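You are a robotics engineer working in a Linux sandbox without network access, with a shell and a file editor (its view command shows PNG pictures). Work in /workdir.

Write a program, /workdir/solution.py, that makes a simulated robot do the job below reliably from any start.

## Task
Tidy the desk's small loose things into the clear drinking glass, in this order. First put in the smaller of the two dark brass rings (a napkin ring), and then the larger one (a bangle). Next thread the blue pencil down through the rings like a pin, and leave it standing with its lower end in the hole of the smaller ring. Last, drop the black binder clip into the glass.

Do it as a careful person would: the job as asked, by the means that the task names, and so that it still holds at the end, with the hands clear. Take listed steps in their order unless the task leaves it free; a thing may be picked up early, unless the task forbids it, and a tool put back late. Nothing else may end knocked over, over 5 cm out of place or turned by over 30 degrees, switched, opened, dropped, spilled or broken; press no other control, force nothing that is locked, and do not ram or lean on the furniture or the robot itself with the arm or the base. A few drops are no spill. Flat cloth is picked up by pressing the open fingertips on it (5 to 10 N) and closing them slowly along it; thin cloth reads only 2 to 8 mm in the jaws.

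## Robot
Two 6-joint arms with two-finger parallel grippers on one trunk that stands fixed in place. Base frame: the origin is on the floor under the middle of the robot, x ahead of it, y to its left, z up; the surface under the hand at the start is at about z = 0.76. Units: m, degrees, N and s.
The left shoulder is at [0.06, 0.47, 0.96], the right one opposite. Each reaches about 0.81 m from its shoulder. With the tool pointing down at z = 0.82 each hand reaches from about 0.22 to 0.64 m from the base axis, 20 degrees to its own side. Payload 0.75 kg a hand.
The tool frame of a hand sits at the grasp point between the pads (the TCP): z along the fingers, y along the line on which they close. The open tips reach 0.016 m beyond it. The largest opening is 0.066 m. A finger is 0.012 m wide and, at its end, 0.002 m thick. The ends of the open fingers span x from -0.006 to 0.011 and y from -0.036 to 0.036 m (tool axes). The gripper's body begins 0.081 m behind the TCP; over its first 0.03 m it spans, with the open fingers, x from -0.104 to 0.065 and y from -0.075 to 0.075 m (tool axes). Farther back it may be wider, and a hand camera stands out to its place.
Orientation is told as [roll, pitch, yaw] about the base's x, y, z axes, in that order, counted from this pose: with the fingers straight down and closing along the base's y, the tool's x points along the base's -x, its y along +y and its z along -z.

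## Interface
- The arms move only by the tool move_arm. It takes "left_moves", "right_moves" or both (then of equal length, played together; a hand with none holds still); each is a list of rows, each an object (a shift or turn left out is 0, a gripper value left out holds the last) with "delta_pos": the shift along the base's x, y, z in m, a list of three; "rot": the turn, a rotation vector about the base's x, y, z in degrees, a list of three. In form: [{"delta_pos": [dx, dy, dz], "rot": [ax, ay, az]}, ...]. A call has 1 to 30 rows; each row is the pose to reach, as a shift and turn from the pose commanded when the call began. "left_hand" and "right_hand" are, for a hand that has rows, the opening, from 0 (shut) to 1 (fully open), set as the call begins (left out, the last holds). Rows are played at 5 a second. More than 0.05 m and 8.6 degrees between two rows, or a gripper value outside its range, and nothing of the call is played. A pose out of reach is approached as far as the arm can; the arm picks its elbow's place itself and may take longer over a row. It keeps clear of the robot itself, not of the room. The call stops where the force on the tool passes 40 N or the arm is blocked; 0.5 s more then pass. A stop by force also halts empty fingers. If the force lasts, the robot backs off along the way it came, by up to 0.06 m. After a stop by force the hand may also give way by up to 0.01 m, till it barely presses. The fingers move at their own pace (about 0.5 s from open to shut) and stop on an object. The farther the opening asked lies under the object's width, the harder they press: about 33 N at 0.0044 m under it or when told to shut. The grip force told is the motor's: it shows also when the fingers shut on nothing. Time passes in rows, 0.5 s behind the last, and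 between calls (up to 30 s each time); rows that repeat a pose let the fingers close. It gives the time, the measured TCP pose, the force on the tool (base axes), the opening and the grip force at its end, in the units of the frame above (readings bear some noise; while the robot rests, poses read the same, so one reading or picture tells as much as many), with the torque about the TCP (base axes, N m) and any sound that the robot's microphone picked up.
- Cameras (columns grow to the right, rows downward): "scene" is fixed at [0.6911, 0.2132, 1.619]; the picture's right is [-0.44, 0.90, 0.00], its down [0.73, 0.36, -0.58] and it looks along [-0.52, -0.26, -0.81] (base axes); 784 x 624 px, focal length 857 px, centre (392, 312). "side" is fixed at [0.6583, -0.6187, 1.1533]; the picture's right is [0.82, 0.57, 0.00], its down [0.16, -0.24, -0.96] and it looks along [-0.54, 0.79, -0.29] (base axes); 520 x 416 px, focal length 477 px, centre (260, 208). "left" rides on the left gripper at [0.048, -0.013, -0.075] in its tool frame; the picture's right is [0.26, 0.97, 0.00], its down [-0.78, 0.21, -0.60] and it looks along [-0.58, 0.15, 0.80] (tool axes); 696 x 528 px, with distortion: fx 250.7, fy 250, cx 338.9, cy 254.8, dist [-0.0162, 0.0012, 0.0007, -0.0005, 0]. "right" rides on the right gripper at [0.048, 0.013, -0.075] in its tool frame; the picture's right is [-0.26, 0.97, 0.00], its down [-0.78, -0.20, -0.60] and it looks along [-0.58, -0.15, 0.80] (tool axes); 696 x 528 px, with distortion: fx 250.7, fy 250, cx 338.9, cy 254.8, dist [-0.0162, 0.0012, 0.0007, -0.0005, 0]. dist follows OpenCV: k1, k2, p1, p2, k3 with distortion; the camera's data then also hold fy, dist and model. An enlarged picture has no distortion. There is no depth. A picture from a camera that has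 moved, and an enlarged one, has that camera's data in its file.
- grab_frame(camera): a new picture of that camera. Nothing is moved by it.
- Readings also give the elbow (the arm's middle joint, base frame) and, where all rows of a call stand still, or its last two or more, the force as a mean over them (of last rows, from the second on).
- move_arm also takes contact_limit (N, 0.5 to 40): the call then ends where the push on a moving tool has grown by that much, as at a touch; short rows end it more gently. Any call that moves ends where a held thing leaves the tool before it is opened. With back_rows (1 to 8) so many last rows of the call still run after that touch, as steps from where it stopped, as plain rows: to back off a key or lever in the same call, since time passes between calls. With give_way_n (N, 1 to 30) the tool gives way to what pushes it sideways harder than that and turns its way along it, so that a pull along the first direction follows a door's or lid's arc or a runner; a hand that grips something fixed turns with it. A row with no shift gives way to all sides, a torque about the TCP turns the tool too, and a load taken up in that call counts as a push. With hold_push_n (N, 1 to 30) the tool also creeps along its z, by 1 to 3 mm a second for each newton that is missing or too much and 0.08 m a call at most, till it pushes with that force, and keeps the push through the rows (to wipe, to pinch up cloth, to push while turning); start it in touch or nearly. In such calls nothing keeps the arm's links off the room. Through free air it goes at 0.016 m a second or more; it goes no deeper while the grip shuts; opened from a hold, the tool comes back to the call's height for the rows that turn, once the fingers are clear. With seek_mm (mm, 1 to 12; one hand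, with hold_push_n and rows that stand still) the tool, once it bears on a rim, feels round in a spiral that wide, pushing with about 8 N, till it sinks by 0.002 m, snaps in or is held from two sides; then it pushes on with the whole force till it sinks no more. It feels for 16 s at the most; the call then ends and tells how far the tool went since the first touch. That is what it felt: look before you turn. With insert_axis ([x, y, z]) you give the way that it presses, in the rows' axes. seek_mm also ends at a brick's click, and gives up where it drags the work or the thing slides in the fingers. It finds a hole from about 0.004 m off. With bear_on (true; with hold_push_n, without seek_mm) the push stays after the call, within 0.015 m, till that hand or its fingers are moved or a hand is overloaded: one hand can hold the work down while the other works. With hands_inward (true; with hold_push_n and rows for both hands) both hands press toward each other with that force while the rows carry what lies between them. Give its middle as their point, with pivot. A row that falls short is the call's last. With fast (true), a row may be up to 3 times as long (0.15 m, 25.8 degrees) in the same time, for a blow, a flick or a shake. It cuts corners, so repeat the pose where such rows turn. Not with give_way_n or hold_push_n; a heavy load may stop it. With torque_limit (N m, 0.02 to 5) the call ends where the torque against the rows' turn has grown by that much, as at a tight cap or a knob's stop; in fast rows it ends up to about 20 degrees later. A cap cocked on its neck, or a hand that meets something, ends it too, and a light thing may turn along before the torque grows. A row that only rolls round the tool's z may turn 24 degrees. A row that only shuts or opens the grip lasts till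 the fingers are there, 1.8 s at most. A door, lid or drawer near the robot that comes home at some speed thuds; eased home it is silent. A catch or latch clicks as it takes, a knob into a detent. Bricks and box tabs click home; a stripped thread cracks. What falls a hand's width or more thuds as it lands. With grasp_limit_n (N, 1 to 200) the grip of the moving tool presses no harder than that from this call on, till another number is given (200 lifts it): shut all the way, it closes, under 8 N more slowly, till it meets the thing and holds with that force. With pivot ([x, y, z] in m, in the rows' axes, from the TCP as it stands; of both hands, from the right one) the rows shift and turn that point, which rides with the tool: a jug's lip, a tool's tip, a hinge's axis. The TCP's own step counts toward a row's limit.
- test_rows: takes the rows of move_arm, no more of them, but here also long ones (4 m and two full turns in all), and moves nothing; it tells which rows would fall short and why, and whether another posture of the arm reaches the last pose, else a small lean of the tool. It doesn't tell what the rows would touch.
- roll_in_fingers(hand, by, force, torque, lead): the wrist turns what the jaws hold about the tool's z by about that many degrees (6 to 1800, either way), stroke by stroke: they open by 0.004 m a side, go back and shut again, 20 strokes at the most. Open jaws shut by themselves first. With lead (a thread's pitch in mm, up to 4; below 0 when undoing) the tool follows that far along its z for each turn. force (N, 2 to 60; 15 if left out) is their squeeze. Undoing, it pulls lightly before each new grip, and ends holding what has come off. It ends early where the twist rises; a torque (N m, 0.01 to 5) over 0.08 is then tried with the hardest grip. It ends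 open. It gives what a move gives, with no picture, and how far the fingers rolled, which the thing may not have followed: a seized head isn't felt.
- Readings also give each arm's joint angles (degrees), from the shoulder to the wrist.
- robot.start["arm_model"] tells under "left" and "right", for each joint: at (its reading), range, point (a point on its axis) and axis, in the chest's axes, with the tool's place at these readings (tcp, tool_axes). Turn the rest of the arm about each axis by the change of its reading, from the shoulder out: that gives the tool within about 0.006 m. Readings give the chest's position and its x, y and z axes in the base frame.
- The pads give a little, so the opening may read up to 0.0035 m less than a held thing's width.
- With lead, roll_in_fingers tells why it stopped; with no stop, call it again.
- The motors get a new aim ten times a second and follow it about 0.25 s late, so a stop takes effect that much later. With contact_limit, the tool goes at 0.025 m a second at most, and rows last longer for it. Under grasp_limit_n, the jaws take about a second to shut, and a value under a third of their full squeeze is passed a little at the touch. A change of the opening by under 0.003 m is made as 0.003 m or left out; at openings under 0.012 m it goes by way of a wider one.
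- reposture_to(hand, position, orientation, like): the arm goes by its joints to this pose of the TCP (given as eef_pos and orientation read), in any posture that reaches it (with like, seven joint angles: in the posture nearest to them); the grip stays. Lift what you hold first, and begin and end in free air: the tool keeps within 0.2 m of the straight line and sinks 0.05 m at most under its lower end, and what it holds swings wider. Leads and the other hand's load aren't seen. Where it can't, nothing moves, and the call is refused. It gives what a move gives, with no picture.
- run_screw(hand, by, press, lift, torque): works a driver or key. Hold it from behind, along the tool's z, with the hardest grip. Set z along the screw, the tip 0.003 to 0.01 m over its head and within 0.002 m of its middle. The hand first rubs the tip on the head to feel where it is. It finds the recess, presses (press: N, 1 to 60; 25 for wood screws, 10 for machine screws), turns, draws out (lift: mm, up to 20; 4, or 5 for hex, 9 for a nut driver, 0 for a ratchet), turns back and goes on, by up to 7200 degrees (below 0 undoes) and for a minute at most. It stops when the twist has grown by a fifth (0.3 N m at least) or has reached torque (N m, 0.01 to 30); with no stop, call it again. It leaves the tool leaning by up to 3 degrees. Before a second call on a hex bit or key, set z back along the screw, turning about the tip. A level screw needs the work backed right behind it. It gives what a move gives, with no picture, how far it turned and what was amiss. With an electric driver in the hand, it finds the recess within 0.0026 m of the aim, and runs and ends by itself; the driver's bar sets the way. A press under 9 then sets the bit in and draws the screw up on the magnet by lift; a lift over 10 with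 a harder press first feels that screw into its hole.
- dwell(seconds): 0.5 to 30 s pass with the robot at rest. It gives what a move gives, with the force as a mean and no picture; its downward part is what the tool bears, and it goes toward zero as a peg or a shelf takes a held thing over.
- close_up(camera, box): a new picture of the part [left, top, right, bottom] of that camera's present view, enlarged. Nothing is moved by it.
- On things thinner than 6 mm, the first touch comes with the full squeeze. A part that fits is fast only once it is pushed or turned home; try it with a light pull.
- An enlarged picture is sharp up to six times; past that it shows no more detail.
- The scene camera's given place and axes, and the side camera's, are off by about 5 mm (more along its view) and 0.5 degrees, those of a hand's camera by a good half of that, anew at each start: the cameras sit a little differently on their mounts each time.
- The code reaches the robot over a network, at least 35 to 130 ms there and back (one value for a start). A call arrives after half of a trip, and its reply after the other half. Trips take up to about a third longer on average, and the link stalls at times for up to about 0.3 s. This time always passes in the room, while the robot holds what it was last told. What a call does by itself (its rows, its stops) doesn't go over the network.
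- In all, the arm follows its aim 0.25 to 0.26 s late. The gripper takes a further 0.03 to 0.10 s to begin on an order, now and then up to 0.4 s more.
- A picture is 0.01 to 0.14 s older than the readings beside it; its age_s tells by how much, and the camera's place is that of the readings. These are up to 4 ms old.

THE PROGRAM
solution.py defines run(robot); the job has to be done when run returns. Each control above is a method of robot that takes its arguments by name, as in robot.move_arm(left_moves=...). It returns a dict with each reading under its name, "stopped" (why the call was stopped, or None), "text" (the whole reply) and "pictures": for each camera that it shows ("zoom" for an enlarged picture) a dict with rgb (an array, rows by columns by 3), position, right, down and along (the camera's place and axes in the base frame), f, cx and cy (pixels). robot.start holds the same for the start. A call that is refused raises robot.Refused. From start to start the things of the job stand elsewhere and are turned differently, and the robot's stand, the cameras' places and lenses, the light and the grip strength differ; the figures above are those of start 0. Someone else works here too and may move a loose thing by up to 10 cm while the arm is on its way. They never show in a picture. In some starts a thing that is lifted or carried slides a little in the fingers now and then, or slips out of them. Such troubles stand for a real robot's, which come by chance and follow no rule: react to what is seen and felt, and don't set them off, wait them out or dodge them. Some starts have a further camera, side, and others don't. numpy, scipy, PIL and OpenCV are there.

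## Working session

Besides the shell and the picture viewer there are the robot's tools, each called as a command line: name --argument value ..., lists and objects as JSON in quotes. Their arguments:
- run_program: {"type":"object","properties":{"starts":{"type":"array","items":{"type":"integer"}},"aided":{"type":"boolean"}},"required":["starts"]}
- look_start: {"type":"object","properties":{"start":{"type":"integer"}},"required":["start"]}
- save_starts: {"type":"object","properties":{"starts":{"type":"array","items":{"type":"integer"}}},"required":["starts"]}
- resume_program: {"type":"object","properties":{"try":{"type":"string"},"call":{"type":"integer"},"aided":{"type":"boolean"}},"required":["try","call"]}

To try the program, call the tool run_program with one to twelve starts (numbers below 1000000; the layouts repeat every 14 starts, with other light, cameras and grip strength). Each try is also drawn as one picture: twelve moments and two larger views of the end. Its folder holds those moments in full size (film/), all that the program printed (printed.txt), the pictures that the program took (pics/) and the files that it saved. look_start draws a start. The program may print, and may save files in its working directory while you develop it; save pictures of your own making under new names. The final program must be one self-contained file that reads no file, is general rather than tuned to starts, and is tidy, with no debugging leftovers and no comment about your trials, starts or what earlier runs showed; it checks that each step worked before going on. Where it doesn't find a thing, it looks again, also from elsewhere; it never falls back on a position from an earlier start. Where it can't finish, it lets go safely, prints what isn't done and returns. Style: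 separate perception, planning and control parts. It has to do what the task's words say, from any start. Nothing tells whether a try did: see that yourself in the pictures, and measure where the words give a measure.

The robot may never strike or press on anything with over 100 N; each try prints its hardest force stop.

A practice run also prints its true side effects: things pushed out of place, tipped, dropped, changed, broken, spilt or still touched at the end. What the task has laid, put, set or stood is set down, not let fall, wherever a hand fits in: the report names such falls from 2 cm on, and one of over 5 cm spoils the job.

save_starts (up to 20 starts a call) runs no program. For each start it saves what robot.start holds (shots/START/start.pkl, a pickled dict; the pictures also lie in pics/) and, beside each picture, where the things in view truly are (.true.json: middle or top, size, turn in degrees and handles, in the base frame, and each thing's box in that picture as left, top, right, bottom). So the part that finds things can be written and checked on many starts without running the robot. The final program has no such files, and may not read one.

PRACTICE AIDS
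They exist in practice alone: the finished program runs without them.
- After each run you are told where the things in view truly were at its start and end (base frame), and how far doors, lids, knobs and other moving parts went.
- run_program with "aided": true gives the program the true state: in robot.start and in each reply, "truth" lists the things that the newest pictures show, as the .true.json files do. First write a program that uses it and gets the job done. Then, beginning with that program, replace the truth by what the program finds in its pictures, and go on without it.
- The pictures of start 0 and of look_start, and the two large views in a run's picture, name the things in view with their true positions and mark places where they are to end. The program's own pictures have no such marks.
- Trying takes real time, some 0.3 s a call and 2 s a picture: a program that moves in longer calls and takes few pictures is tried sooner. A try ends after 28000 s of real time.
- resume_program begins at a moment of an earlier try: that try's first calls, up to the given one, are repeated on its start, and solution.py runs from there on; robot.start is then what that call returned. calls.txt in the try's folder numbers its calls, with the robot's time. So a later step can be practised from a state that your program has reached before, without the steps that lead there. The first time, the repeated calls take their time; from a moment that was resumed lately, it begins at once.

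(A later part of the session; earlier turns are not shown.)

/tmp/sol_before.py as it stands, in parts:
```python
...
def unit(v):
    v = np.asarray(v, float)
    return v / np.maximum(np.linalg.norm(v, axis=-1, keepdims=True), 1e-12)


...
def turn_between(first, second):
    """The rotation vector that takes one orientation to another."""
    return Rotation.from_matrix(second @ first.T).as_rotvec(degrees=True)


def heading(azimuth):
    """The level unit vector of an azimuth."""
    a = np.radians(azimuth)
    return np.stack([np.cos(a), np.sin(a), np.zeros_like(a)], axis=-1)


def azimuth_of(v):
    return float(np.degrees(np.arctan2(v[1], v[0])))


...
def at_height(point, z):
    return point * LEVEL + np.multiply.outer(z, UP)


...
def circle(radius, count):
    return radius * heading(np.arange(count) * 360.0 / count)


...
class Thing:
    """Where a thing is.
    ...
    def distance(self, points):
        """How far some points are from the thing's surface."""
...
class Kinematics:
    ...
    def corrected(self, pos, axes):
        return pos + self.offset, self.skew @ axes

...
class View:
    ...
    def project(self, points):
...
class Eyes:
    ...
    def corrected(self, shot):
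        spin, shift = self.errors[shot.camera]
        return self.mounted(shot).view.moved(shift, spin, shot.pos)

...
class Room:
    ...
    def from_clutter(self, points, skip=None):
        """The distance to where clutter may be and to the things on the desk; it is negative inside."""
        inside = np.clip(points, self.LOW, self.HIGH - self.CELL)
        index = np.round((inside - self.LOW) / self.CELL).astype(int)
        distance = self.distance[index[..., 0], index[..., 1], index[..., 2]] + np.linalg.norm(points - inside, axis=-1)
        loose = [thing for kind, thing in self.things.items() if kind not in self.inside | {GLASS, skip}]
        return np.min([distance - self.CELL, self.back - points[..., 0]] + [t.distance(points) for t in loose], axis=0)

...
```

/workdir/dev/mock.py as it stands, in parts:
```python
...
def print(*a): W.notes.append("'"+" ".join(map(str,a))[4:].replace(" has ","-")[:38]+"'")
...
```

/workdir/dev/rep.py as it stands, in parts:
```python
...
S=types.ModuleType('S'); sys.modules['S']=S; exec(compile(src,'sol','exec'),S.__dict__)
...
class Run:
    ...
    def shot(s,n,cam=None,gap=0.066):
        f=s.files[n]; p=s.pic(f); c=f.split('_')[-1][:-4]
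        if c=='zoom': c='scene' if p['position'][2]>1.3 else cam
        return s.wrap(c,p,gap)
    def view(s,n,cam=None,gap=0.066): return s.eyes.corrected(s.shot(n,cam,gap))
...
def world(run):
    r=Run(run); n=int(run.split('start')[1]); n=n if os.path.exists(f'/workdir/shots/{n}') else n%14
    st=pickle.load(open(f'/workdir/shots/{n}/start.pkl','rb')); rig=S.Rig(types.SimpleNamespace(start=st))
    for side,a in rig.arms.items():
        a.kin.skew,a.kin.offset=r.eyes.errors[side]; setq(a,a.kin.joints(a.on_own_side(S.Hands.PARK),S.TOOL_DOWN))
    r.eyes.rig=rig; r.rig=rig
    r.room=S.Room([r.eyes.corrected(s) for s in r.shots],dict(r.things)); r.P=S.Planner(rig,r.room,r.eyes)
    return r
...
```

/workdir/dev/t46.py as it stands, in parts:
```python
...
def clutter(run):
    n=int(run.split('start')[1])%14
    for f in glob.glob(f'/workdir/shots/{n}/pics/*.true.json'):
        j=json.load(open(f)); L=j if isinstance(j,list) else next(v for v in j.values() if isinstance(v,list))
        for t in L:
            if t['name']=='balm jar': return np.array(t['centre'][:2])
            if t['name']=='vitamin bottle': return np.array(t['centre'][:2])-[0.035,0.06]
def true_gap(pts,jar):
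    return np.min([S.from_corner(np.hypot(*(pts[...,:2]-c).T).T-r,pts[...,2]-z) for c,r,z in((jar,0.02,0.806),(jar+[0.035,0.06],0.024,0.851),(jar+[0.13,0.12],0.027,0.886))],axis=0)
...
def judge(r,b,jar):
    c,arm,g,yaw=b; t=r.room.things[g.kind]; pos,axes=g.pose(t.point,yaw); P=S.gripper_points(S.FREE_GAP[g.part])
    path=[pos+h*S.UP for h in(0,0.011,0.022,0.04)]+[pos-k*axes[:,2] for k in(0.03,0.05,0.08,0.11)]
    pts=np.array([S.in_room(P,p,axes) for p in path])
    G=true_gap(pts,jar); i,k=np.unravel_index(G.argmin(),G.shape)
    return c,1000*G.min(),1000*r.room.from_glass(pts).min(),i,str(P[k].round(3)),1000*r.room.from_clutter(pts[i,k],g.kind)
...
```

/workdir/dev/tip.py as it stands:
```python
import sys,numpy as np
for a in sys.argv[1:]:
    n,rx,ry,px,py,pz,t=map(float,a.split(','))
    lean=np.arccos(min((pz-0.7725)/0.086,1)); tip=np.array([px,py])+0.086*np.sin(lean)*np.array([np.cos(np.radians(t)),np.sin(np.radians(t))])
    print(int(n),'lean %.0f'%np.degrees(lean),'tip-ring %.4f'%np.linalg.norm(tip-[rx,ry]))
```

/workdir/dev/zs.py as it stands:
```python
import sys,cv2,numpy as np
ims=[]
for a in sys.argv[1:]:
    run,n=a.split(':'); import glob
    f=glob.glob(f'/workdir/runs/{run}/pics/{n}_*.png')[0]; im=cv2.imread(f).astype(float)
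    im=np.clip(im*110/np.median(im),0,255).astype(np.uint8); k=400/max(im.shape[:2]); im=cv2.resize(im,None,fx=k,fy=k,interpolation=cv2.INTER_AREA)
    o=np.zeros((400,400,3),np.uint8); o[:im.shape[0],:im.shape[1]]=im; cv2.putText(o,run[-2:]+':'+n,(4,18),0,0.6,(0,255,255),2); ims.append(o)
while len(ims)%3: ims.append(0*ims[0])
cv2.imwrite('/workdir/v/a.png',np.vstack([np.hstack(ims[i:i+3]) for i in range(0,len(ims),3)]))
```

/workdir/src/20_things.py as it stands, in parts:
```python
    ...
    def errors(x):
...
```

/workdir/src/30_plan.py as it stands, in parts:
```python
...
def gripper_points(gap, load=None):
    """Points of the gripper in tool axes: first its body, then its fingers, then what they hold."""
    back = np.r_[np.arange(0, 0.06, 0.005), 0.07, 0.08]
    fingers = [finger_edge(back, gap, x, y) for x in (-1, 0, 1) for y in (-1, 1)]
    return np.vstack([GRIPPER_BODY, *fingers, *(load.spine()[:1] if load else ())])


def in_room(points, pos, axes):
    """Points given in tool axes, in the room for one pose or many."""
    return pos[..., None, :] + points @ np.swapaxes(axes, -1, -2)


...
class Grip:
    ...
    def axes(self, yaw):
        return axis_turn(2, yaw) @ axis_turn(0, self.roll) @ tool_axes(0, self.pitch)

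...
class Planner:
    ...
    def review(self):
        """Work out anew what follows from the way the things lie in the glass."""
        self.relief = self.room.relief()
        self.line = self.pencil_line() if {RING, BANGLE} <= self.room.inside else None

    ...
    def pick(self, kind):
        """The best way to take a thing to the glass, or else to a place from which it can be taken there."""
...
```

run_program --starts '[98,99,100,101,102,103]'

```text
start 98: the program ran to its end; ended at 411 s after 273 calls; force stops 0; side effects: none; picture: runs/049_start98/film.png
truly, at the start (base frame, m): napkin ring middle [0.239, -0.02, 0.766], turned 6.0 degrees; tumbler middle [0.391, 0.005, 0.806], turned 66.0 degrees; brass bangle middle [0.275, -0.122, 0.766], turned 121.0 degrees; pencil middle [0.239, 0.182, 0.764], turned 73.0 degrees; binder clip middle [0.484, -0.068, 0.768], turned 14.0 degrees; lid middle [0.575, 0.03, 0.844], turned -90.0 degrees; lid middle [0.54, -0.03, 0.799], turned -90.0 degrees; vitamin bottle middle [0.575, 0.03, 0.804], turned -90.0 degrees; stapled report middle [0.5, 0.32, 0.773], turned -70.0 degrees; file folder middle [0.51, 0.326, 0.781], turned 14.0 degrees; file folder middle [0.55, 0.302, 0.798], turned 58.0 degrees; letter middle [0.55, 0.32, 0.803], its own corners [[0.374, 0.313, 0.803], [0.512, 0.148, 0.803], [0.726, 0.327, 0.803], [0.587, 0.492, 0.803]], 100% lying open; file folder middle [0.47, 0.35, 0.764], turned -30.0 degrees; stapled report middle [0.54, 0.32, 0.79], turned -30.0 degrees; balm jar middle [0.54, -0.03, 0.781], turned -90.0 degrees; lid middle [0.67, 0.09, 0.879], turned -90.0 degrees
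truly, at the end (base frame, m): napkin ring middle [0.39, 0.0, 0.778], turned 122.0 degrees; tumbler middle [0.392, 0.001, 0.806], turned 67.0 degrees; brass bangle middle [0.392, 0.001, 0.831], turned -149.0 degrees; pencil middle [0.39, 0.027, 0.849], turned -97.0 degrees; binder clip middle [0.398, -0.003, 0.809], turned -160.0 degrees; letter middle [0.41, -0.445, 0.787], its own corners [[0.273, -0.368, 0.79], [0.301, -0.555, 0.77], [0.547, -0.522, 0.789], [0.518, -0.335, 0.766]], 100% lying open; stapled manual middle [0.425, -0.41, 0.763], turned -82.0 degrees; keyboard middle [0.445, -0.525, 0.778], turned -52.0 degrees; file folder middle [0.47, 0.35, 0.764], turned -30.0 degrees; file folder middle [0.51, 0.326, 0.781], turned 14.0 degrees; stapled report middle [0.5, 0.32, 0.773], turned -70.0 degrees; letter middle [0.55, 0.32, 0.803], its own corners [[0.374, 0.313, 0.803], [0.512, 0.148, 0.803], [0.726, 0.327, 0.803], [0.587, 0.492, 0.803]], 100% lying open; stapled report middle [0.54, 0.32, 0.79], turned -30.0 degrees; file folder middle [0.55, 0.302, 0.798], turned 58.0 degrees; keyboard print key middle [0.551, -0.563, 0.786], slid to -0.0 (shut 0.0, open 0.003); legal pad middle [0.37, -0.68, 0.763], turned 10.0 degrees
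truly, parts that move: keyboard enter key slides from 0 (shut) to 3 (open) mm: -0 at the start, -0 to -0 on the way, -0 at the end; keyboard print key slides from 0 (shut) to 3 (open) mm: -0 at the start, -0 to -0 on the way, -0 at the end; keyboard tray slides from 0 (shut) to 280 (open) mm: 0 at the start, 0 to 0 on the way, 0 at the end; monitor power key slides from 0 (shut) to 3 (open) mm: -0 at the start, -0 to -0 on the way, -0 at the end; computer eject key slides from 0 (shut) to 3 (open) mm: -0 at the start, -0 to -0 on the way, -0 at the end; computer backup key slides from 0 (shut) to 3 (open) mm: -0 at the start, -0 to -0 on the way, -0 at the end; disc tray slides from 0 (shut) to 140 (open) mm: 0 at the start, 0 to 0 on the way, 0 at the end; computer power key slides from 0 (shut) to 3 (open) mm: -0 at the start, -0 to -0 on the way, -0 at the end

start 99: the program ran to its end; ended at 368 s after 240 calls; force stops 0; side effects: none; picture: runs/049_start99/film.png
truly, at the start (base frame, m): napkin ring middle [0.239, -0.064, 0.766], turned 177.0 degrees; tumbler middle [0.328, 0.035, 0.806], turned 72.0 degrees; brass bangle middle [0.459, 0.037, 0.766], turned 16.0 degrees; pencil middle [0.374, 0.234, 0.764], turned -179.0 degrees; binder clip middle [0.418, -0.116, 0.768], turned 176.0 degrees; lid middle [0.575, 0.13, 0.844], turned -90.0 degrees; lid middle [0.54, 0.07, 0.799], turned -90.0 degrees; vitamin bottle middle [0.575, 0.13, 0.804], turned -90.0 degrees; balm jar middle [0.54, 0.07, 0.781], turned -90.0 degrees; lid middle [0.67, 0.19, 0.879], turned -90.0 degrees; file folder middle [0.55, 0.402, 0.798], turned 58.0 degrees; stapled report middle [0.5, 0.42, 0.773], turned -70.0 degrees; letter middle [0.55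, 0.42, 0.803], its own corners [[0.374, 0.413, 0.803], [0.513, 0.248, 0.803], [0.726, 0.427, 0.803], [0.588, 0.592, 0.803]], 100% lying open; file folder middle [0.51, 0.426, 0.781], turned 14.0 degrees; stapled report middle [0.54, 0.42, 0.79], turned -30.0 degrees; ink bottle middle [0.67, 0.19, 0.821], turned -90.0 degrees
truly, at the end (base frame, m): napkin ring middle [0.321, 0.028, 0.778], turned -14.0 degrees; tumbler middle [0.326, 0.033, 0.806], turned 73.0 degrees; brass bangle middle [0.327, 0.033, 0.848], turned 107.0 degrees; pencil middle [0.317, 0.05, 0.855], turned -53.0 degrees; binder clip middle [0.33, 0.028, 0.797], turned 178.0 degrees; letter middle [0.41, -0.345, 0.787], its own corners [[0.273, -0.268, 0.79], [0.301, -0.455, 0.77], [0.547, -0.422, 0.789], [0.518, -0.235, 0.766]], 100% lying open; keyboard middle [0.445, -0.425, 0.778], turned -52.0 degrees; keyboard enter key middle [0.485, -0.472, 0.786], slid to -0.0 (shut 0.0, open 0.003); file folder middle [0.47, 0.45, 0.764], turned -30.0 degrees; stapled manual middle [0.425, -0.31, 0.763], turned -82.0 degrees; legal pad middle [0.37, -0.58, 0.763], turned 10.0 degrees; file folder middle [0.51, 0.426, 0.781], turned 14.0 degrees; stapled report middle [0.5, 0.42, 0.773], turned -70.0 degrees; letter middle [0.55, 0.42, 0.803], its own corners [[0.374, 0.413, 0.803], [0.513, 0.248, 0.803], [0.726, 0.427, 0.803], [0.588, 0.592, 0.803]], 100% lying open; stapled report middle [0.54, 0.42, 0.79], turned -30.0 degrees; file folder middle [0.55, 0.402, 0.798], turned 58.0 degrees
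truly, parts that move: monitor power key slides from 0 (shut) to 3 (open) mm: -0 at the start, -0 to -0 on the way, -0 at the end; keyboard enter key slides from 0 (shut) to 3 (open) mm: -0 at the start, -0 to -0 on the way, -0 at the end; keyboard print key slides from 0 (shut) to 3 (open) mm: -0 at the start, -0 to -0 on the way, -0 at the end; keyboard sleep key slides from 0 (shut) to 3 (open) mm: -0 at the start, -0 to -0 on the way, -0 at the end

start 100: the program ran to its end; ended at 430 s after 321 calls; force stops 0; side effects: none; picture: runs/049_start100/film.png
truly, at the start (base frame, m): napkin ring middle [0.265, 0.001, 0.766], turned 59.0 degrees; tumbler middle [0.418, 0.05, 0.806], turned 180.0 degrees; brass bangle middle [0.271, -0.223, 0.766], turned -155.0 degrees; pencil middle [0.404, 0.125, 0.764], turned 177.0 degrees; binder clip middle [0.52, -0.136, 0.768], turned -154.0 degrees; monitor middle [0.7, -0.215, 0.975], turned -88.0 degrees; usb stick middle [0.54, -0.2, 0.764], turned -20.0 degrees; lid middle [0.575, 0.03, 0.844], turned -90.0 degrees; lid middle [0.54, -0.03, 0.799], turned -90.0 degrees; stapled manual middle [0.425, -0.41, 0.763], turned -82.0 degrees; letter middle [0.41, -0.445, 0.787], its own corners [[0.273, -0.368, 0.79], [0.301, -0.555, 0.77], [0.547, -0.522, 0.789], [0.518, -0.335, 0.766]], 100% lying open; vitamin bottle middle [0.575, 0.03, 0.804], turned -90.0 degrees; stapled report middle [0.5, 0.32, 0.773], turned -70.0 degrees; balm jar middle [0.54, -0.03, 0.781], turned -90.0 degrees; file folder middle [0.55, 0.302, 0.798], turned 58.0 degrees; file folder middle [0.51, 0.326, 0.781], turned 14.0 degrees
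truly, at the end (base frame, m): napkin ring middle [0.419, 0.051, 0.778], turned 101.0 degrees; tumbler middle [0.418, 0.044, 0.806], turned 175.0 degrees; brass bangle middle [0.418, 0.044, 0.833], turned 122.0 degrees; pencil middle [0.39, 0.037, 0.846], turned 23.0 degrees; binder clip middle [0.428, 0.04, 0.802], turned 73.0 degrees; letter middle [0.41, -0.445, 0.787], its own corners [[0.273, -0.368, 0.79], [0.301, -0.555, 0.77], [0.547, -0.522, 0.789], [0.518, -0.335, 0.766]], 100% lying open; stapled manual middle [0.425, -0.41, 0.763], turned -82.0 degrees; keyboard middle [0.445, -0.525, 0.778], turned -52.0 degrees; file folder middle [0.47, 0.35, 0.764], turned -30.0 degrees; file folder middle [0.51, 0.326, 0.781], turned 14.0 degrees; keyboard enter key middle [0.486, -0.572, 0.786], slid to -0.0 (shut 0.0, open 0.003); stapled report middle [0.5, 0.32, 0.773], turned -70.0 degrees; letter middle [0.55, 0.32, 0.803], its own corners [[0.374, 0.313, 0.803], [0.512, 0.148, 0.803], [0.726, 0.327, 0.803], [0.587, 0.492, 0.803]], 100% lying open; stapled report middle [0.54, 0.32, 0.79], turned -30.0 degrees; file folder middle [0.55, 0.302, 0.798], turned 58.0 degrees; keyboard print key middle [0.551, -0.563, 0.786], slid to -0.0 (shut 0.0, open 0.003)
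truly, parts that move: keyboard enter key slides from 0 (shut) to 3 (open) mm: -0 at the start, -0 to -0 on the way, -0 at the end; keyboard print key slides from 0 (shut) to 3 (open) mm: -0 at the start, -0 to -0 on the way, -0 at the end; computer eject key slides from 0 (shut) to 3 (open) mm: -0 at the start, -0 to -0 on the way, -0 at the end; computer backup key slides from 0 (shut) to 3 (open) mm: -0 at the start, -0 to -0 on the way, -0 at the end

start 101: the program ran to its end; ended at 574 s after 411 calls; force stops 0; side effects: none; picture: runs/049_start101/film.png
truly, at the start (base frame, m): napkin ring middle [0.337, -0.112, 0.766], turned -177.0 degrees; tumbler middle [0.396, 0.072, 0.806], turned 77.0 degrees; brass bangle middle [0.422, -0.054, 0.766], turned -98.0 degrees; pencil middle [0.272, 0.172, 0.764], turned -104.0 degrees; binder clip middle [0.53, 0.008, 0.768], turned -166.0 degrees; lid middle [0.575, 0.13, 0.844], turned -90.0 degrees; lid middle [0.54, 0.07, 0.799], turned -90.0 degrees; letter middle [0.41, -0.345, 0.787], its own corners [[0.273, -0.268, 0.79], [0.301, -0.455, 0.77], [0.547, -0.422, 0.789], [0.518, -0.235, 0.766]], 100% lying open; stapled manual middle [0.425, -0.31, 0.763], turned -82.0 degrees; balm jar middle [0.54, 0.07, 0.781], turned -90.0 degrees; vitamin bottle middle [0.575, 0.13, 0.804], turned -90.0 degrees; usb stick middle [0.54, -0.1, 0.764], turned -20.0 degrees; monitor middle [0.7, -0.115, 0.975], turned -88.0 degrees; lid middle [0.67, 0.19, 0.879], turned -90.0 degrees; keyboard middle [0.445, -0.425, 0.778], turned -52.0 degrees; ink bottle middle [0.67, 0.19, 0.821], turned -90.0 degrees
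truly, at the end (base frame, m): napkin ring middle [0.393, 0.073, 0.778], turned -152.0 degrees; tumbler middle [0.396, 0.072, 0.806], turned 76.0 degrees; brass bangle middle [0.397, 0.073, 0.834], turned -51.0 degrees; pencil middle [0.393, 0.094, 0.852], turned -101.0 degrees; binder clip middle [0.398, 0.063, 0.796], turned -162.0 degrees; letter middle [0.41, -0.345, 0.787], its own corners [[0.273, -0.268, 0.79], [0.301, -0.455, 0.77], [0.547, -0.422, 0.789], [0.518, -0.235, 0.766]], 100% lying open; keyboard middle [0.445, -0.425, 0.778], turned -52.0 degrees; keyboard enter key middle [0.485, -0.472, 0.786], slid to -0.0 (shut 0.0, open 0.003); file folder middle [0.47, 0.45, 0.764], turned -30.0 degrees; stapled manual middle [0.425, -0.31, 0.763], turned -82.0 degrees; legal pad middle [0.37, -0.58, 0.763], turned 10.0 degrees; file folder middle [0.51, 0.426, 0.781], turned 14.0 degrees; stapled report middle [0.5, 0.42, 0.773], turned -70.0 degrees; letter middle [0.55, 0.42, 0.803], its own corners [[0.374, 0.413, 0.803], [0.513, 0.248, 0.803], [0.726, 0.427, 0.803], [0.588, 0.592, 0.803]], 100% lying open; stapled report middle [0.54, 0.42, 0.79], turned -30.0 degrees; file folder middle [0.55, 0.402, 0.798], turned 58.0 degrees
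truly, parts that move: monitor power key slides from 0 (shut) to 3 (open) mm: -0 at the start, -0 to -0 on the way, -0 at the end; keyboard enter key slides from 0 (shut) to 3 (open) mm: -0 at the start, -0 to -0 on the way, -0 at the end; keyboard print key slides from 0 (shut) to 3 (open) mm: -0 at the start, -0 to -0 on the way, -0 at the end
the fingers missed the binder clip
the fingers missed the binder clip
the fingers missed the binder clip

start 102: the program ran to its end; ended at 442 s after 298 calls; force stops 0; side effects: desk bottle0 tipped; desk bottle0 was pushed out of place; picture: runs/049_start102/film.png
truly, at the start (base frame, m): napkin ring middle [0.333, -0.12, 0.766], turned -119.0 degrees; tumbler middle [0.33, 0.1, 0.806], turned -90.0 degrees; brass bangle middle [0.37, -0.009, 0.766], turned -115.0 degrees; pencil middle [0.314, 0.17, 0.764], turned 174.0 degrees; binder clip middle [0.472, -0.007, 0.768], turned 180.0 degrees; lid middle [0.575, 0.13, 0.844], turned -90.0 degrees; lid middle [0.54, 0.07, 0.799], turned -90.0 degrees; usb stick middle [0.54, -0.1, 0.764], turned -20.0 degrees; balm jar middle [0.54, 0.07, 0.781], turned -90.0 degrees; letter middle [0.41, -0.345, 0.787], its own corners [[0.273, -0.268, 0.79], [0.301, -0.455, 0.77], [0.547, -0.422, 0.789], [0.518, -0.235, 0.766]], 100% lying open; vitamin bottle middle [0.575, 0.13, 0.804], turned -90.0 degrees; stapled manual middle [0.425, -0.31, 0.763], turned -82.0 degrees; monitor middle [0.7, -0.115, 0.975], turned -88.0 degrees; lid middle [0.67, 0.19, 0.879], turned -90.0 degrees; keyboard middle [0.445, -0.425, 0.778], turned -52.0 degrees; ink bottle middle [0.67, 0.19, 0.821], turned -90.0 degrees
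truly, at the end (base frame, m): napkin ring middle [0.333, 0.101, 0.778], turned 96.0 degrees; tumbler middle [0.33, 0.1, 0.806], turned -90.0 degrees; brass bangle middle [0.329, 0.101, 0.835], turned 136.0 degrees; pencil middle [0.316, 0.111, 0.857], turned -30.0 degrees; binder clip middle [0.327, 0.095, 0.809], turned -156.0 degrees; letter middle [0.41, -0.345, 0.787], its own corners [[0.273, -0.268, 0.79], [0.301, -0.455, 0.77], [0.547, -0.422, 0.789], [0.518, -0.235, 0.766]], 100% lying open; keyboard middle [0.445, -0.425, 0.778], turned -52.0 degrees; keyboard enter key middle [0.485, -0.472, 0.786], slid to -0.0 (shut 0.0, open 0.003); file folder middle [0.47, 0.45, 0.764], turned -30.0 degrees; file folder middle [0.51, 0.426, 0.781], turned 14.0 degrees; stapled manual middle [0.425, -0.31, 0.763], turned -82.0 degrees; legal pad middle [0.37, -0.58, 0.763], turned 10.0 degrees; stapled report middle [0.5, 0.42, 0.773], turned -70.0 degrees; letter middle [0.55, 0.42, 0.803], its own corners [[0.374, 0.413, 0.803], [0.513, 0.248, 0.803], [0.726, 0.427, 0.803], [0.588, 0.592, 0.803]], 100% lying open; stapled report middle [0.54, 0.42, 0.79], turned -30.0 degrees; file folder middle [0.55, 0.402, 0.798], turned 58.0 degrees
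truly, parts that move: monitor power key slides from 0 (shut) to 3 (open) mm: -0 at the start, -0 to -0 on the way, -0 at the end; keyboard enter key slides from 0 (shut) to 3 (open) mm: -0 at the start, -0 to -0 on the way, -0 at the end; keyboard print key slides from 0 (shut) to 3 (open) mm: -0 at the start, -0 to -0 on the way, -0 at the end; keyboard sleep key slides from 0 (shut) to 3 (open) mm: -0 at the start, -0 to -0 on the way, -0 at the end

start 103: the program ran to its end; ended at 488 s after 373 calls; force stops 0; side effects: none; picture: runs/049_start103/film.png
truly, at the start (base frame, m): napkin ring middle [0.394, -0.091, 0.766], turned -115.0 degrees; tumbler middle [0.43, 0.0, 0.806], turned -90.0 degrees; brass bangle middle [0.506, -0.208, 0.766], turned 35.0 degrees; pencil middle [0.392, 0.098, 0.764], turned -30.0 degrees; binder clip middle [0.512, -0.068, 0.768], turned 87.0 degrees; lid middle [0.675, 0.03, 0.844], turned -90.0 degrees; lid middle [0.64, -0.03, 0.799], turned -90.0 degrees; balm jar middle [0.64, -0.03, 0.781], turned -90.0 degrees; vitamin bottle middle [0.675, 0.03, 0.804], turned -90.0 degrees; usb stick middle [0.64, -0.2, 0.764], turned -20.0 degrees; letter middle [0.51, -0.445, 0.787], its own corners [[0.373, -0.368, 0.79], [0.401, -0.555, 0.77], [0.647, -0.522, 0.789], [0.618, -0.335, 0.766]], 100% lying open; stapled manual middle [0.525, -0.41, 0.763], turned -82.0 degrees; keyboard tray middle [0.512, -0.093, 0.663], slid to 0.0 (shut 0.0, open 0.28); stapled report middle [0.6, 0.32, 0.773], turned -70.0 degrees; file folder middle [0.61, 0.326, 0.781], turned 14.0 degrees; file folder middle [0.57, 0.35, 0.764], turned -30.0 degrees
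truly, at the end (base frame, m): napkin ring middle [0.431, -0.001, 0.778], turned -10.0 degrees; tumbler middle [0.43, 0.0, 0.806], turned -90.0 degrees; brass bangle middle [0.429, 0.0, 0.85], turned -48.0 degrees; pencil middle [0.425, 0.019, 0.852], turned -60.0 degrees; binder clip middle [0.429, -0.008, 0.803], turned 133.0 degrees; letter middle [0.51, -0.445, 0.787], its own corners [[0.373, -0.368, 0.79], [0.401, -0.555, 0.77], [0.647, -0.522, 0.789], [0.618, -0.335, 0.766]], 100% lying open; stapled manual middle [0.525, -0.41, 0.763], turned -82.0 degrees; keyboard middle [0.545, -0.525, 0.778], turned -52.0 degrees; file folder middle [0.57, 0.35, 0.764], turned -30.0 degrees; keyboard enter key middle [0.585, -0.572, 0.786], slid to -0.0 (shut 0.0, open 0.003); computer eject key middle [0.637, 0.68, 1.003], slid to -0.0 (shut 0.0, open 0.003); legal pad middle [0.47, -0.68, 0.763], turned 10.0 degrees; stapled report middle [0.6, 0.32, 0.773], turned -70.0 degrees; file folder middle [0.61, 0.326, 0.781], turned 14.0 degrees; computer backup key middle [0.637, 0.695, 0.95], slid to -0.0 (shut 0.0, open 0.003)
truly, parts that move: keyboard tray slides from 0 (shut) to 280 (open) mm: 0 at the start, 0 to 0 on the way, 0 at the end; computer eject key slides from 0 (shut) to 3 (open) mm: -0 at the start, -0 to -0 on the way, -0 at the end; keyboard enter key slides from 0 (shut) to 3 (open) mm: -0 at the start, -0 to -0 on the way, -0 at the end; computer backup key slides from 0 (shut) to 3 (open) mm: -0 at the start, -0 to -0 on the way, -0 at the end; monitor power key slides from 0 (shut) to 3 (open) mm: -0 at the start, -0 to -0 on the way, -0 at the end
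the pencil has slipped
the glass does not stand still, or is not to be seen; trying again
```

```bash
cd /workdir; ls runs/049_start102/pics | grep png | tr '\n' ' '; echo; ls runs/049_start101/pics | grep png | tail -45 | tr '\n' ' '; python dev/tip.py 98,.39,0,.39,.027,.849,-97 99,.321,.028,.317,.05,.855,-53 100,.419,.051,.39,.037,.846,23 101,.393,.073,.393,.094,.852,-101 102,.333,.101,.316,.111,.857,-30 103,.431,-.001,.425,.019,.852,-60
```

```text
000_left.png 000_right.png 000_scene.png 000_side.png 003_scene.png 004_left.png 005_right.png 008_scene.png 009_left.png 010_right.png 017_scene.png 022_left.png 025_left.png 026_scene.png 057_left.png 060_left.png 065_left.png 069_left.png 082_zoom.png 083_zoom.png 087_scene.png 091_right.png 093_right.png 094_scene.png 115_right.png 117_right.png 122_right.png 128_right.png 139_zoom.png 140_zoom.png 144_scene.png 148_left.png 150_left.png 152_left.png 153_scene.png 174_zoom.png 175_zoom.png 180_zoom.png 181_zoom.png 183_zoom.png 184_zoom.png 188_zoom.png 189_zoom.png 192_zoom.png 193_zoom.png 202_zoom.png 203_zoom.png 206_zoom.png 207_zoom.png 216_zoom.png 217_zoom.png 224_zoom.png 225_zoom.png 228_scene.png 229_zoom.png 233_right.png 235_right.png 236_scene.png 281_scene.png 282_zoom.png 285_right.png 287_right.png 288_scene.png 306_right.png 308_right.png 311_right.png 324_scene.png 327_zoom.png 328_zoom.png 
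170_zoom.png 179_zoom.png 180_zoom.png 188_zoom.png 189_zoom.png 197_zoom.png 198_zoom.png 201_scene.png 202_zoom.png 206_right.png 208_right.png 209_scene.png 228_scene.png 229_zoom.png 233_right.png 235_right.png 237_right.png 238_scene.png 259_scene.png 260_zoom.png 264_right.png 266_right.png 267_scene.png 288_scene.png 289_zoom.png 293_right.png 295_right.png 296_scene.png 340_scene.png 341_zoom.png 344_right.png 346_right.png 347_scene.png 385_scene.png 386_zoom.png 390_right.png 392_right.png 393_scene.png 413_right.png 415_right.png 421_right.png 426_right.png 439_scene.png 442_zoom.png 443_zoom.png 98 lean 27 tip-ring 0.0129
99 lean 16 tip-ring 0.0109
100 lean 31 tip-ring 0.0126
101 lean 22 tip-ring 0.0128
102 lean 11 tip-ring 0.0037
103 lean 22 tip-ring 0.0134
```

View /workdir/runs/049_start102/film.png

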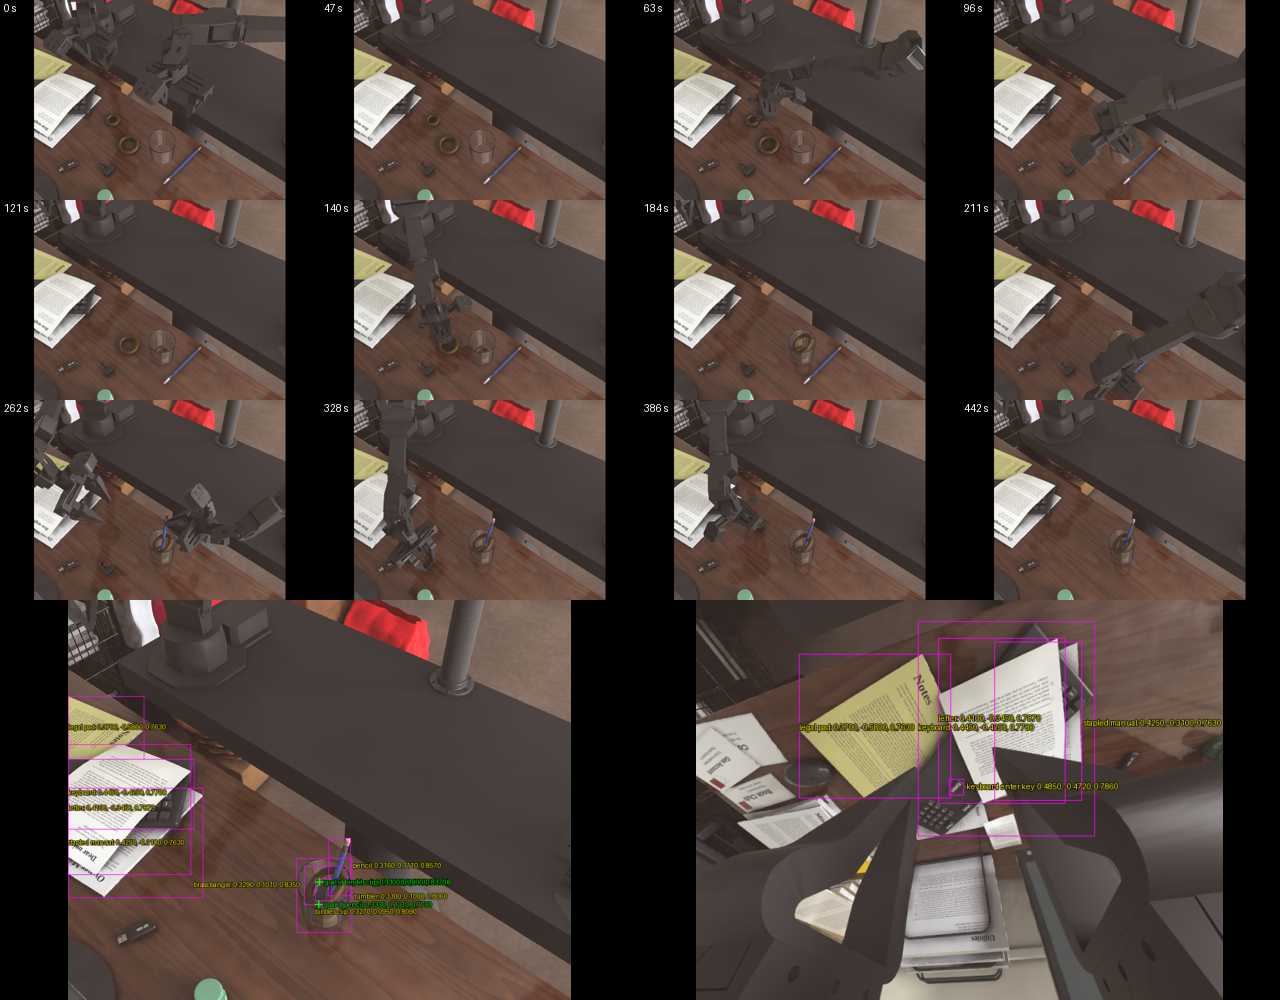

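```bash
cd /workdir; python dev/zs.py $(for n in 009 057 093 115 117 128 148 150 152 175 233 235; do echo 049_start102:$n; done)
```

```text
(no output)
```

View /workdir/v/a.png

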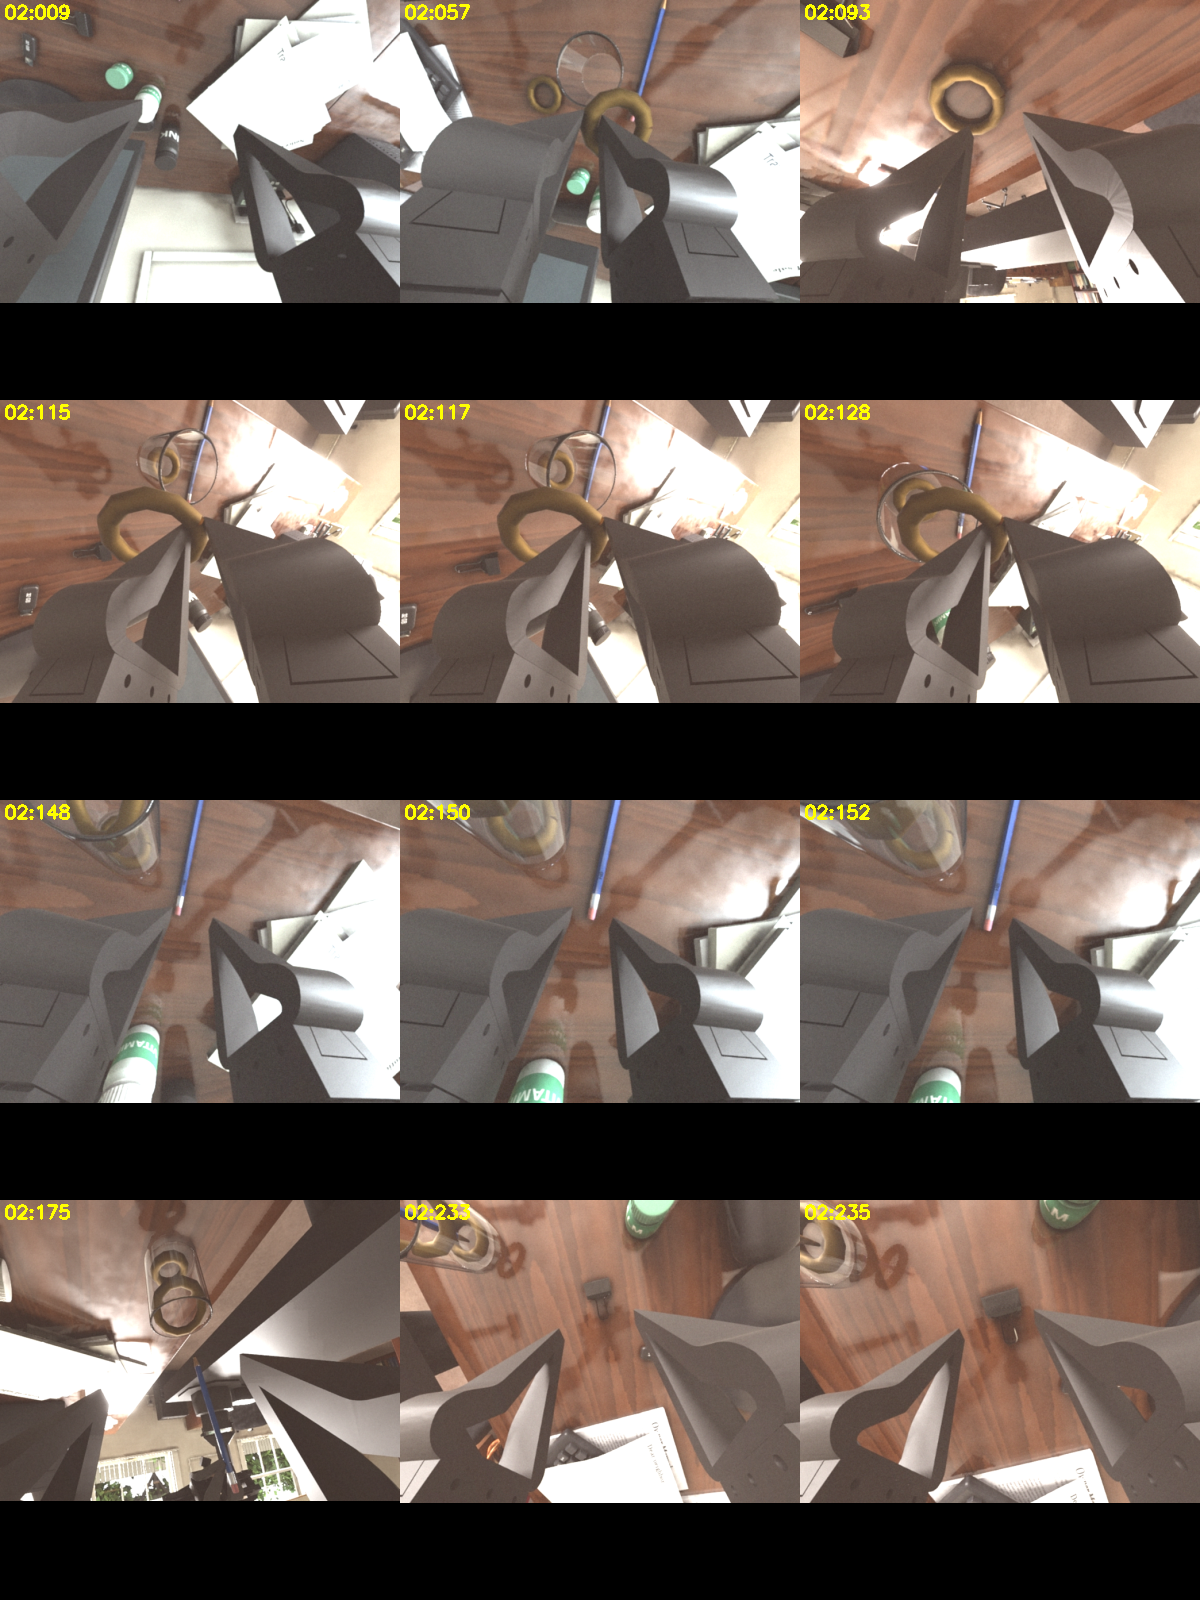

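```bash
cd /workdir; sed -n '146,172p' runs/049_start102/calls.txt | cut -c1-220; cat > dev/t47.py <<'E'
from t46 import *
run='049_start102'; r=world(run); jar=clutter(run); print(jar)
for n,cam in((148,'left'),(150,'left'),(152,'left')):
    s=r.shot(n,cam,0.028); k=r.rig.arms[cam].kin; pos,axes=k.corrected(s.pos,s.axes)
    P=S.gripper_points(0.028); pts=S.in_room(P,pos,axes); G=true_gap(pts,jar); i=G.argmin()
    yaw=S.azimuth_of(axes[:,1])-90
    print(n,pos,'yaw %.0f pitch %.0f'%(yaw,np.degrees(np.arctan2(axes[:,2]@S.heading(yaw),-axes[2,2]))),'true %.3f'%G[i],P[i],pts[i],'known %.3f'%r.room.from_clutter(pts[i],S.PENCIL))
print(r.eyes.errors['left'][1],S.turn_between(np.eye(3),r.eyes.errors['left'][0]))
g=r.room.things[S.GLASS].point; T=r.room.things
T[S.RING]=S.Thing(S.RING,S.at_height(g,0.778)); T[S.BANGLE]=S.Thing(S.BANGLE,S.at_height(g,0.833),S.unit([0.3,0.3,1])); r.room.inside|={S.RING,S.BANGLE}; r.P.review()
p=r.P.pick(S.PENCIL); print(p.arm.side,p.grip,p.yaw,p.cost,p.relay)
print(judge(r,(p.cost,p.arm,p.grip,p.yaw),jar))
room=r.room
for y in np.arange(0.04,0.24,0.016):
    row=''
    for x in np.arange(0.48,0.72,0.008):
        i=np.round((np.array([x,y])-room.LOW[:2])/room.CELL).astype(int); h=(room.distance[i[0],i[1]]<0).sum()
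        row+='%3d'%(h*8//10) if h else '  .'
    print('%.3f'%y,row)
E
cd dev; python t47.py; cd ..; python dev/zs.py $(for n in 285 287 306 308 311 328; do echo 049_start102:$n; done)
```

```text
146 212.5 s move_arm
147 219.2 s move_arm
148 220.9 s move_arm
149 222.7 s move_arm
150 228.1 s move_arm
151 229.6 s move_arm
152 229.7 s close_up
153 230.4 s close_up
154 232.8 s move_arm
155 233.7 s move_arm
156 234.6 s move_arm
157 234.7 s close_up
158 235.4 s close_up
159 237.2 s move_arm
160 237.3 s close_up
161 238.0 s close_up
162 240.4 s move_arm
163 241.2 s move_arm
164 242.2 s move_arm
165 242.3 s close_up
166 243.0 s close_up
167 244.7 s move_arm
168 245.5 s move_arm
169 245.6 s close_up
170 246.4 s close_up
171 248.3 s move_arm
172 249.1 s move_arm
[0.54 0.07]
148 [0.421  0.1687 0.8736] yaw -5 pitch -30 true 0.058 [-0.106 -0.03  -0.103] [0.5613 0.1264 0.9091] known 0.025
150 [0.4146 0.1572 0.8251] yaw -4 pitch -29 true 0.012 [-0.106 -0.01  -0.103] [0.5565 0.1377 0.8627] known -0.019
152 [0.404  0.1589 0.8241] yaw -4 pitch -30 true 0.012 [-0.106 -0.01  -0.103] [0.5462 0.1402 0.8611] known -0.016
[ 0.0013 -0.001   0.0026] [ 2.7057 -3.9865 -0.0168]
left Grip(kind='pencil', pitch=np.float64(30.0), round=np.float64(0.0), back=np.float64(0.14), roll=0.0) 174.97705674650075 21.346395214780266 None
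(np.float64(21.346395214780266), np.float64(62.97684854053584), np.float64(9.860918967102501), np.int64(5), '[ 0.068  0.018 -0.1  ]', np.float64(48.0))
0.040   .  .  .  .  .  .  .  .  .  .  .  .  .  .  .  .  .  .  .  .  .  .  .  .  .  .  .  .  .  .
0.056   .  .  .  .  .  .  4  4  4  .  .  .  .  .  .  .  .  .  .  .  .  .  .  .  .  0  0  .  .  .
0.072   .  .  .  .  .  6  7  6  5  4  .  .  .  .  .  .  .  .  .  .  .  .  .  .  .  .  .  .  .  .
0.088   .  .  .  .  .  .  .  .  .  .  .  .  .  .  .  .  .  .  .  .  .  .  .  .  .  .  .  .  .  .
0.104   .  .  .  .  .  .  .  .  .  .  .  .  .  .  .  .  .  .  .  .  .  3  3  0  .  .  .  .  .  .
0.120   .  .  .  .  .  .  .  .  . 12 11 10  9  6  .  .  .  .  .  5  4  2  0  .  .  .  .  .  .  .
0.136   .  .  .  .  .  .  .  .  . 12 11 11 10  9  4  5  .  .  .  4  3  1  .  .  .  .  .  .  .  .
0.152   .  .  .  .  .  .  .  .  .  .  . 10  9  5  0  .  .  .  .  .  .  .  .  .  .  .  .  .  .  .
0.168   .  .  .  .  .  .  .  .  .  .  .  .  .  .  .  .  .  .  .  .  .  .  .  .  .  .  .  .  .  .
0.184   .  .  .  .  .  .  .  .  .  .  .  .  .  .  .  .  .  .  .  .  .  .  .  .  4  2  2  1  1  .
0.200   .  .  .  .  .  .  .  .  .  .  .  .  .  .  .  .  .  .  .  .  .  .  .  6  5  4  4  3  3  1
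0.216   .  .  .  .  .  .  .  .  .  .  .  .  .  .  .  .  .  .  .  .  .  .  .  .  .  2  2  1  0  5
0.232   .  .  .  .  .  .  .  .  .  .  .  .  .  3  1  0  .  .  .  .  .  .  .  .  .  .  .  .  .  .
```

View /workdir/v/a.png

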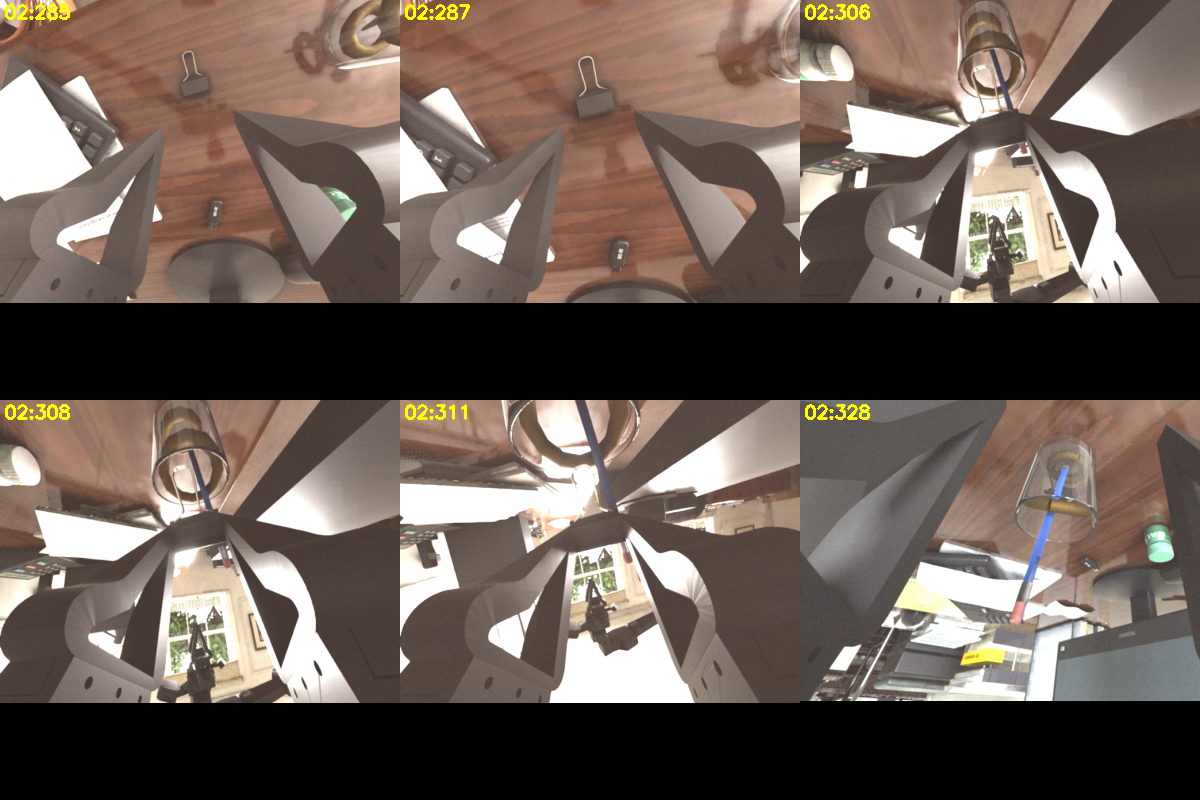

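```bash
cd /workdir/dev; cat > t48.py <<'E'
from rep import *
r=Run('049_start102'); ims=[]
c=np.array([0.575,0.13,0]); pts=np.vstack([c+S.circle(0.024,16)+z*S.UP for z in(0.76,0.851)])
for n,cam in((148,'left'),(150,'left'),(152,'left'),(175,'right'),(225,'left'),(306,'right')):
    v=r.view(n,cam); im=cv2.imread(r.files[n]).astype(float); im=np.clip(im*110/np.median(im),0,255).astype(np.uint8)
    im=cv2.copyMakeBorder(im,80,80,80,80,cv2.BORDER_CONSTANT)
    for p in v.project(pts):
        if np.abs(p).max()<5000: cv2.circle(im,(int(p[0])+80,int(p[1])+80),3,(0,0,255),-1)
    im=cv2.resize(im,(500,400),interpolation=cv2.INTER_AREA); cv2.putText(im,str(n),(4,18),0,0.6,(0,255,255),2); ims.append(im)
cv2.imwrite('/workdir/v/a.png',np.vstack([np.hstack(ims[:3]),np.hstack(ims[3:])]))
E
python t48.py; sed -n '126,151p' ../runs/049_start102/calls.txt | tr '\n' ';'; ls ../runs/049_start102/film
```

```text
126 195.7 s move_arm;127 197.2 s move_arm;128 197.3 s grab_frame;129 198.8 s move_arm;130 198.9 s grab_frame;131 199.8 s move_arm;132 199.9 s grab_frame;133 200.1 s grab_frame;134 201.6 s move_arm;135 202.5 s move_arm;136 203.3 s move_arm;137 204.1 s move_arm;138 205.1 s move_arm;139 205.9 s move_arm;140 206.8 s move_arm;141 207.6 s move_arm;142 208.4 s move_arm;143 209.3 s move_arm;144 210.1 s move_arm;145 211.3 s move_arm;146 212.5 s move_arm;147 219.2 s move_arm;148 220.9 s move_arm;149 222.7 s move_arm;150 228.1 s move_arm;151 229.6 s move_arm;00_0s.png
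01_47s.png
02_63s.png
03_96s.png
04_121s.png
05_140s.png
06_184s.png
07_211s.png
08_262s.png
09_328s.png
10_386s.png
11_442s.png
```

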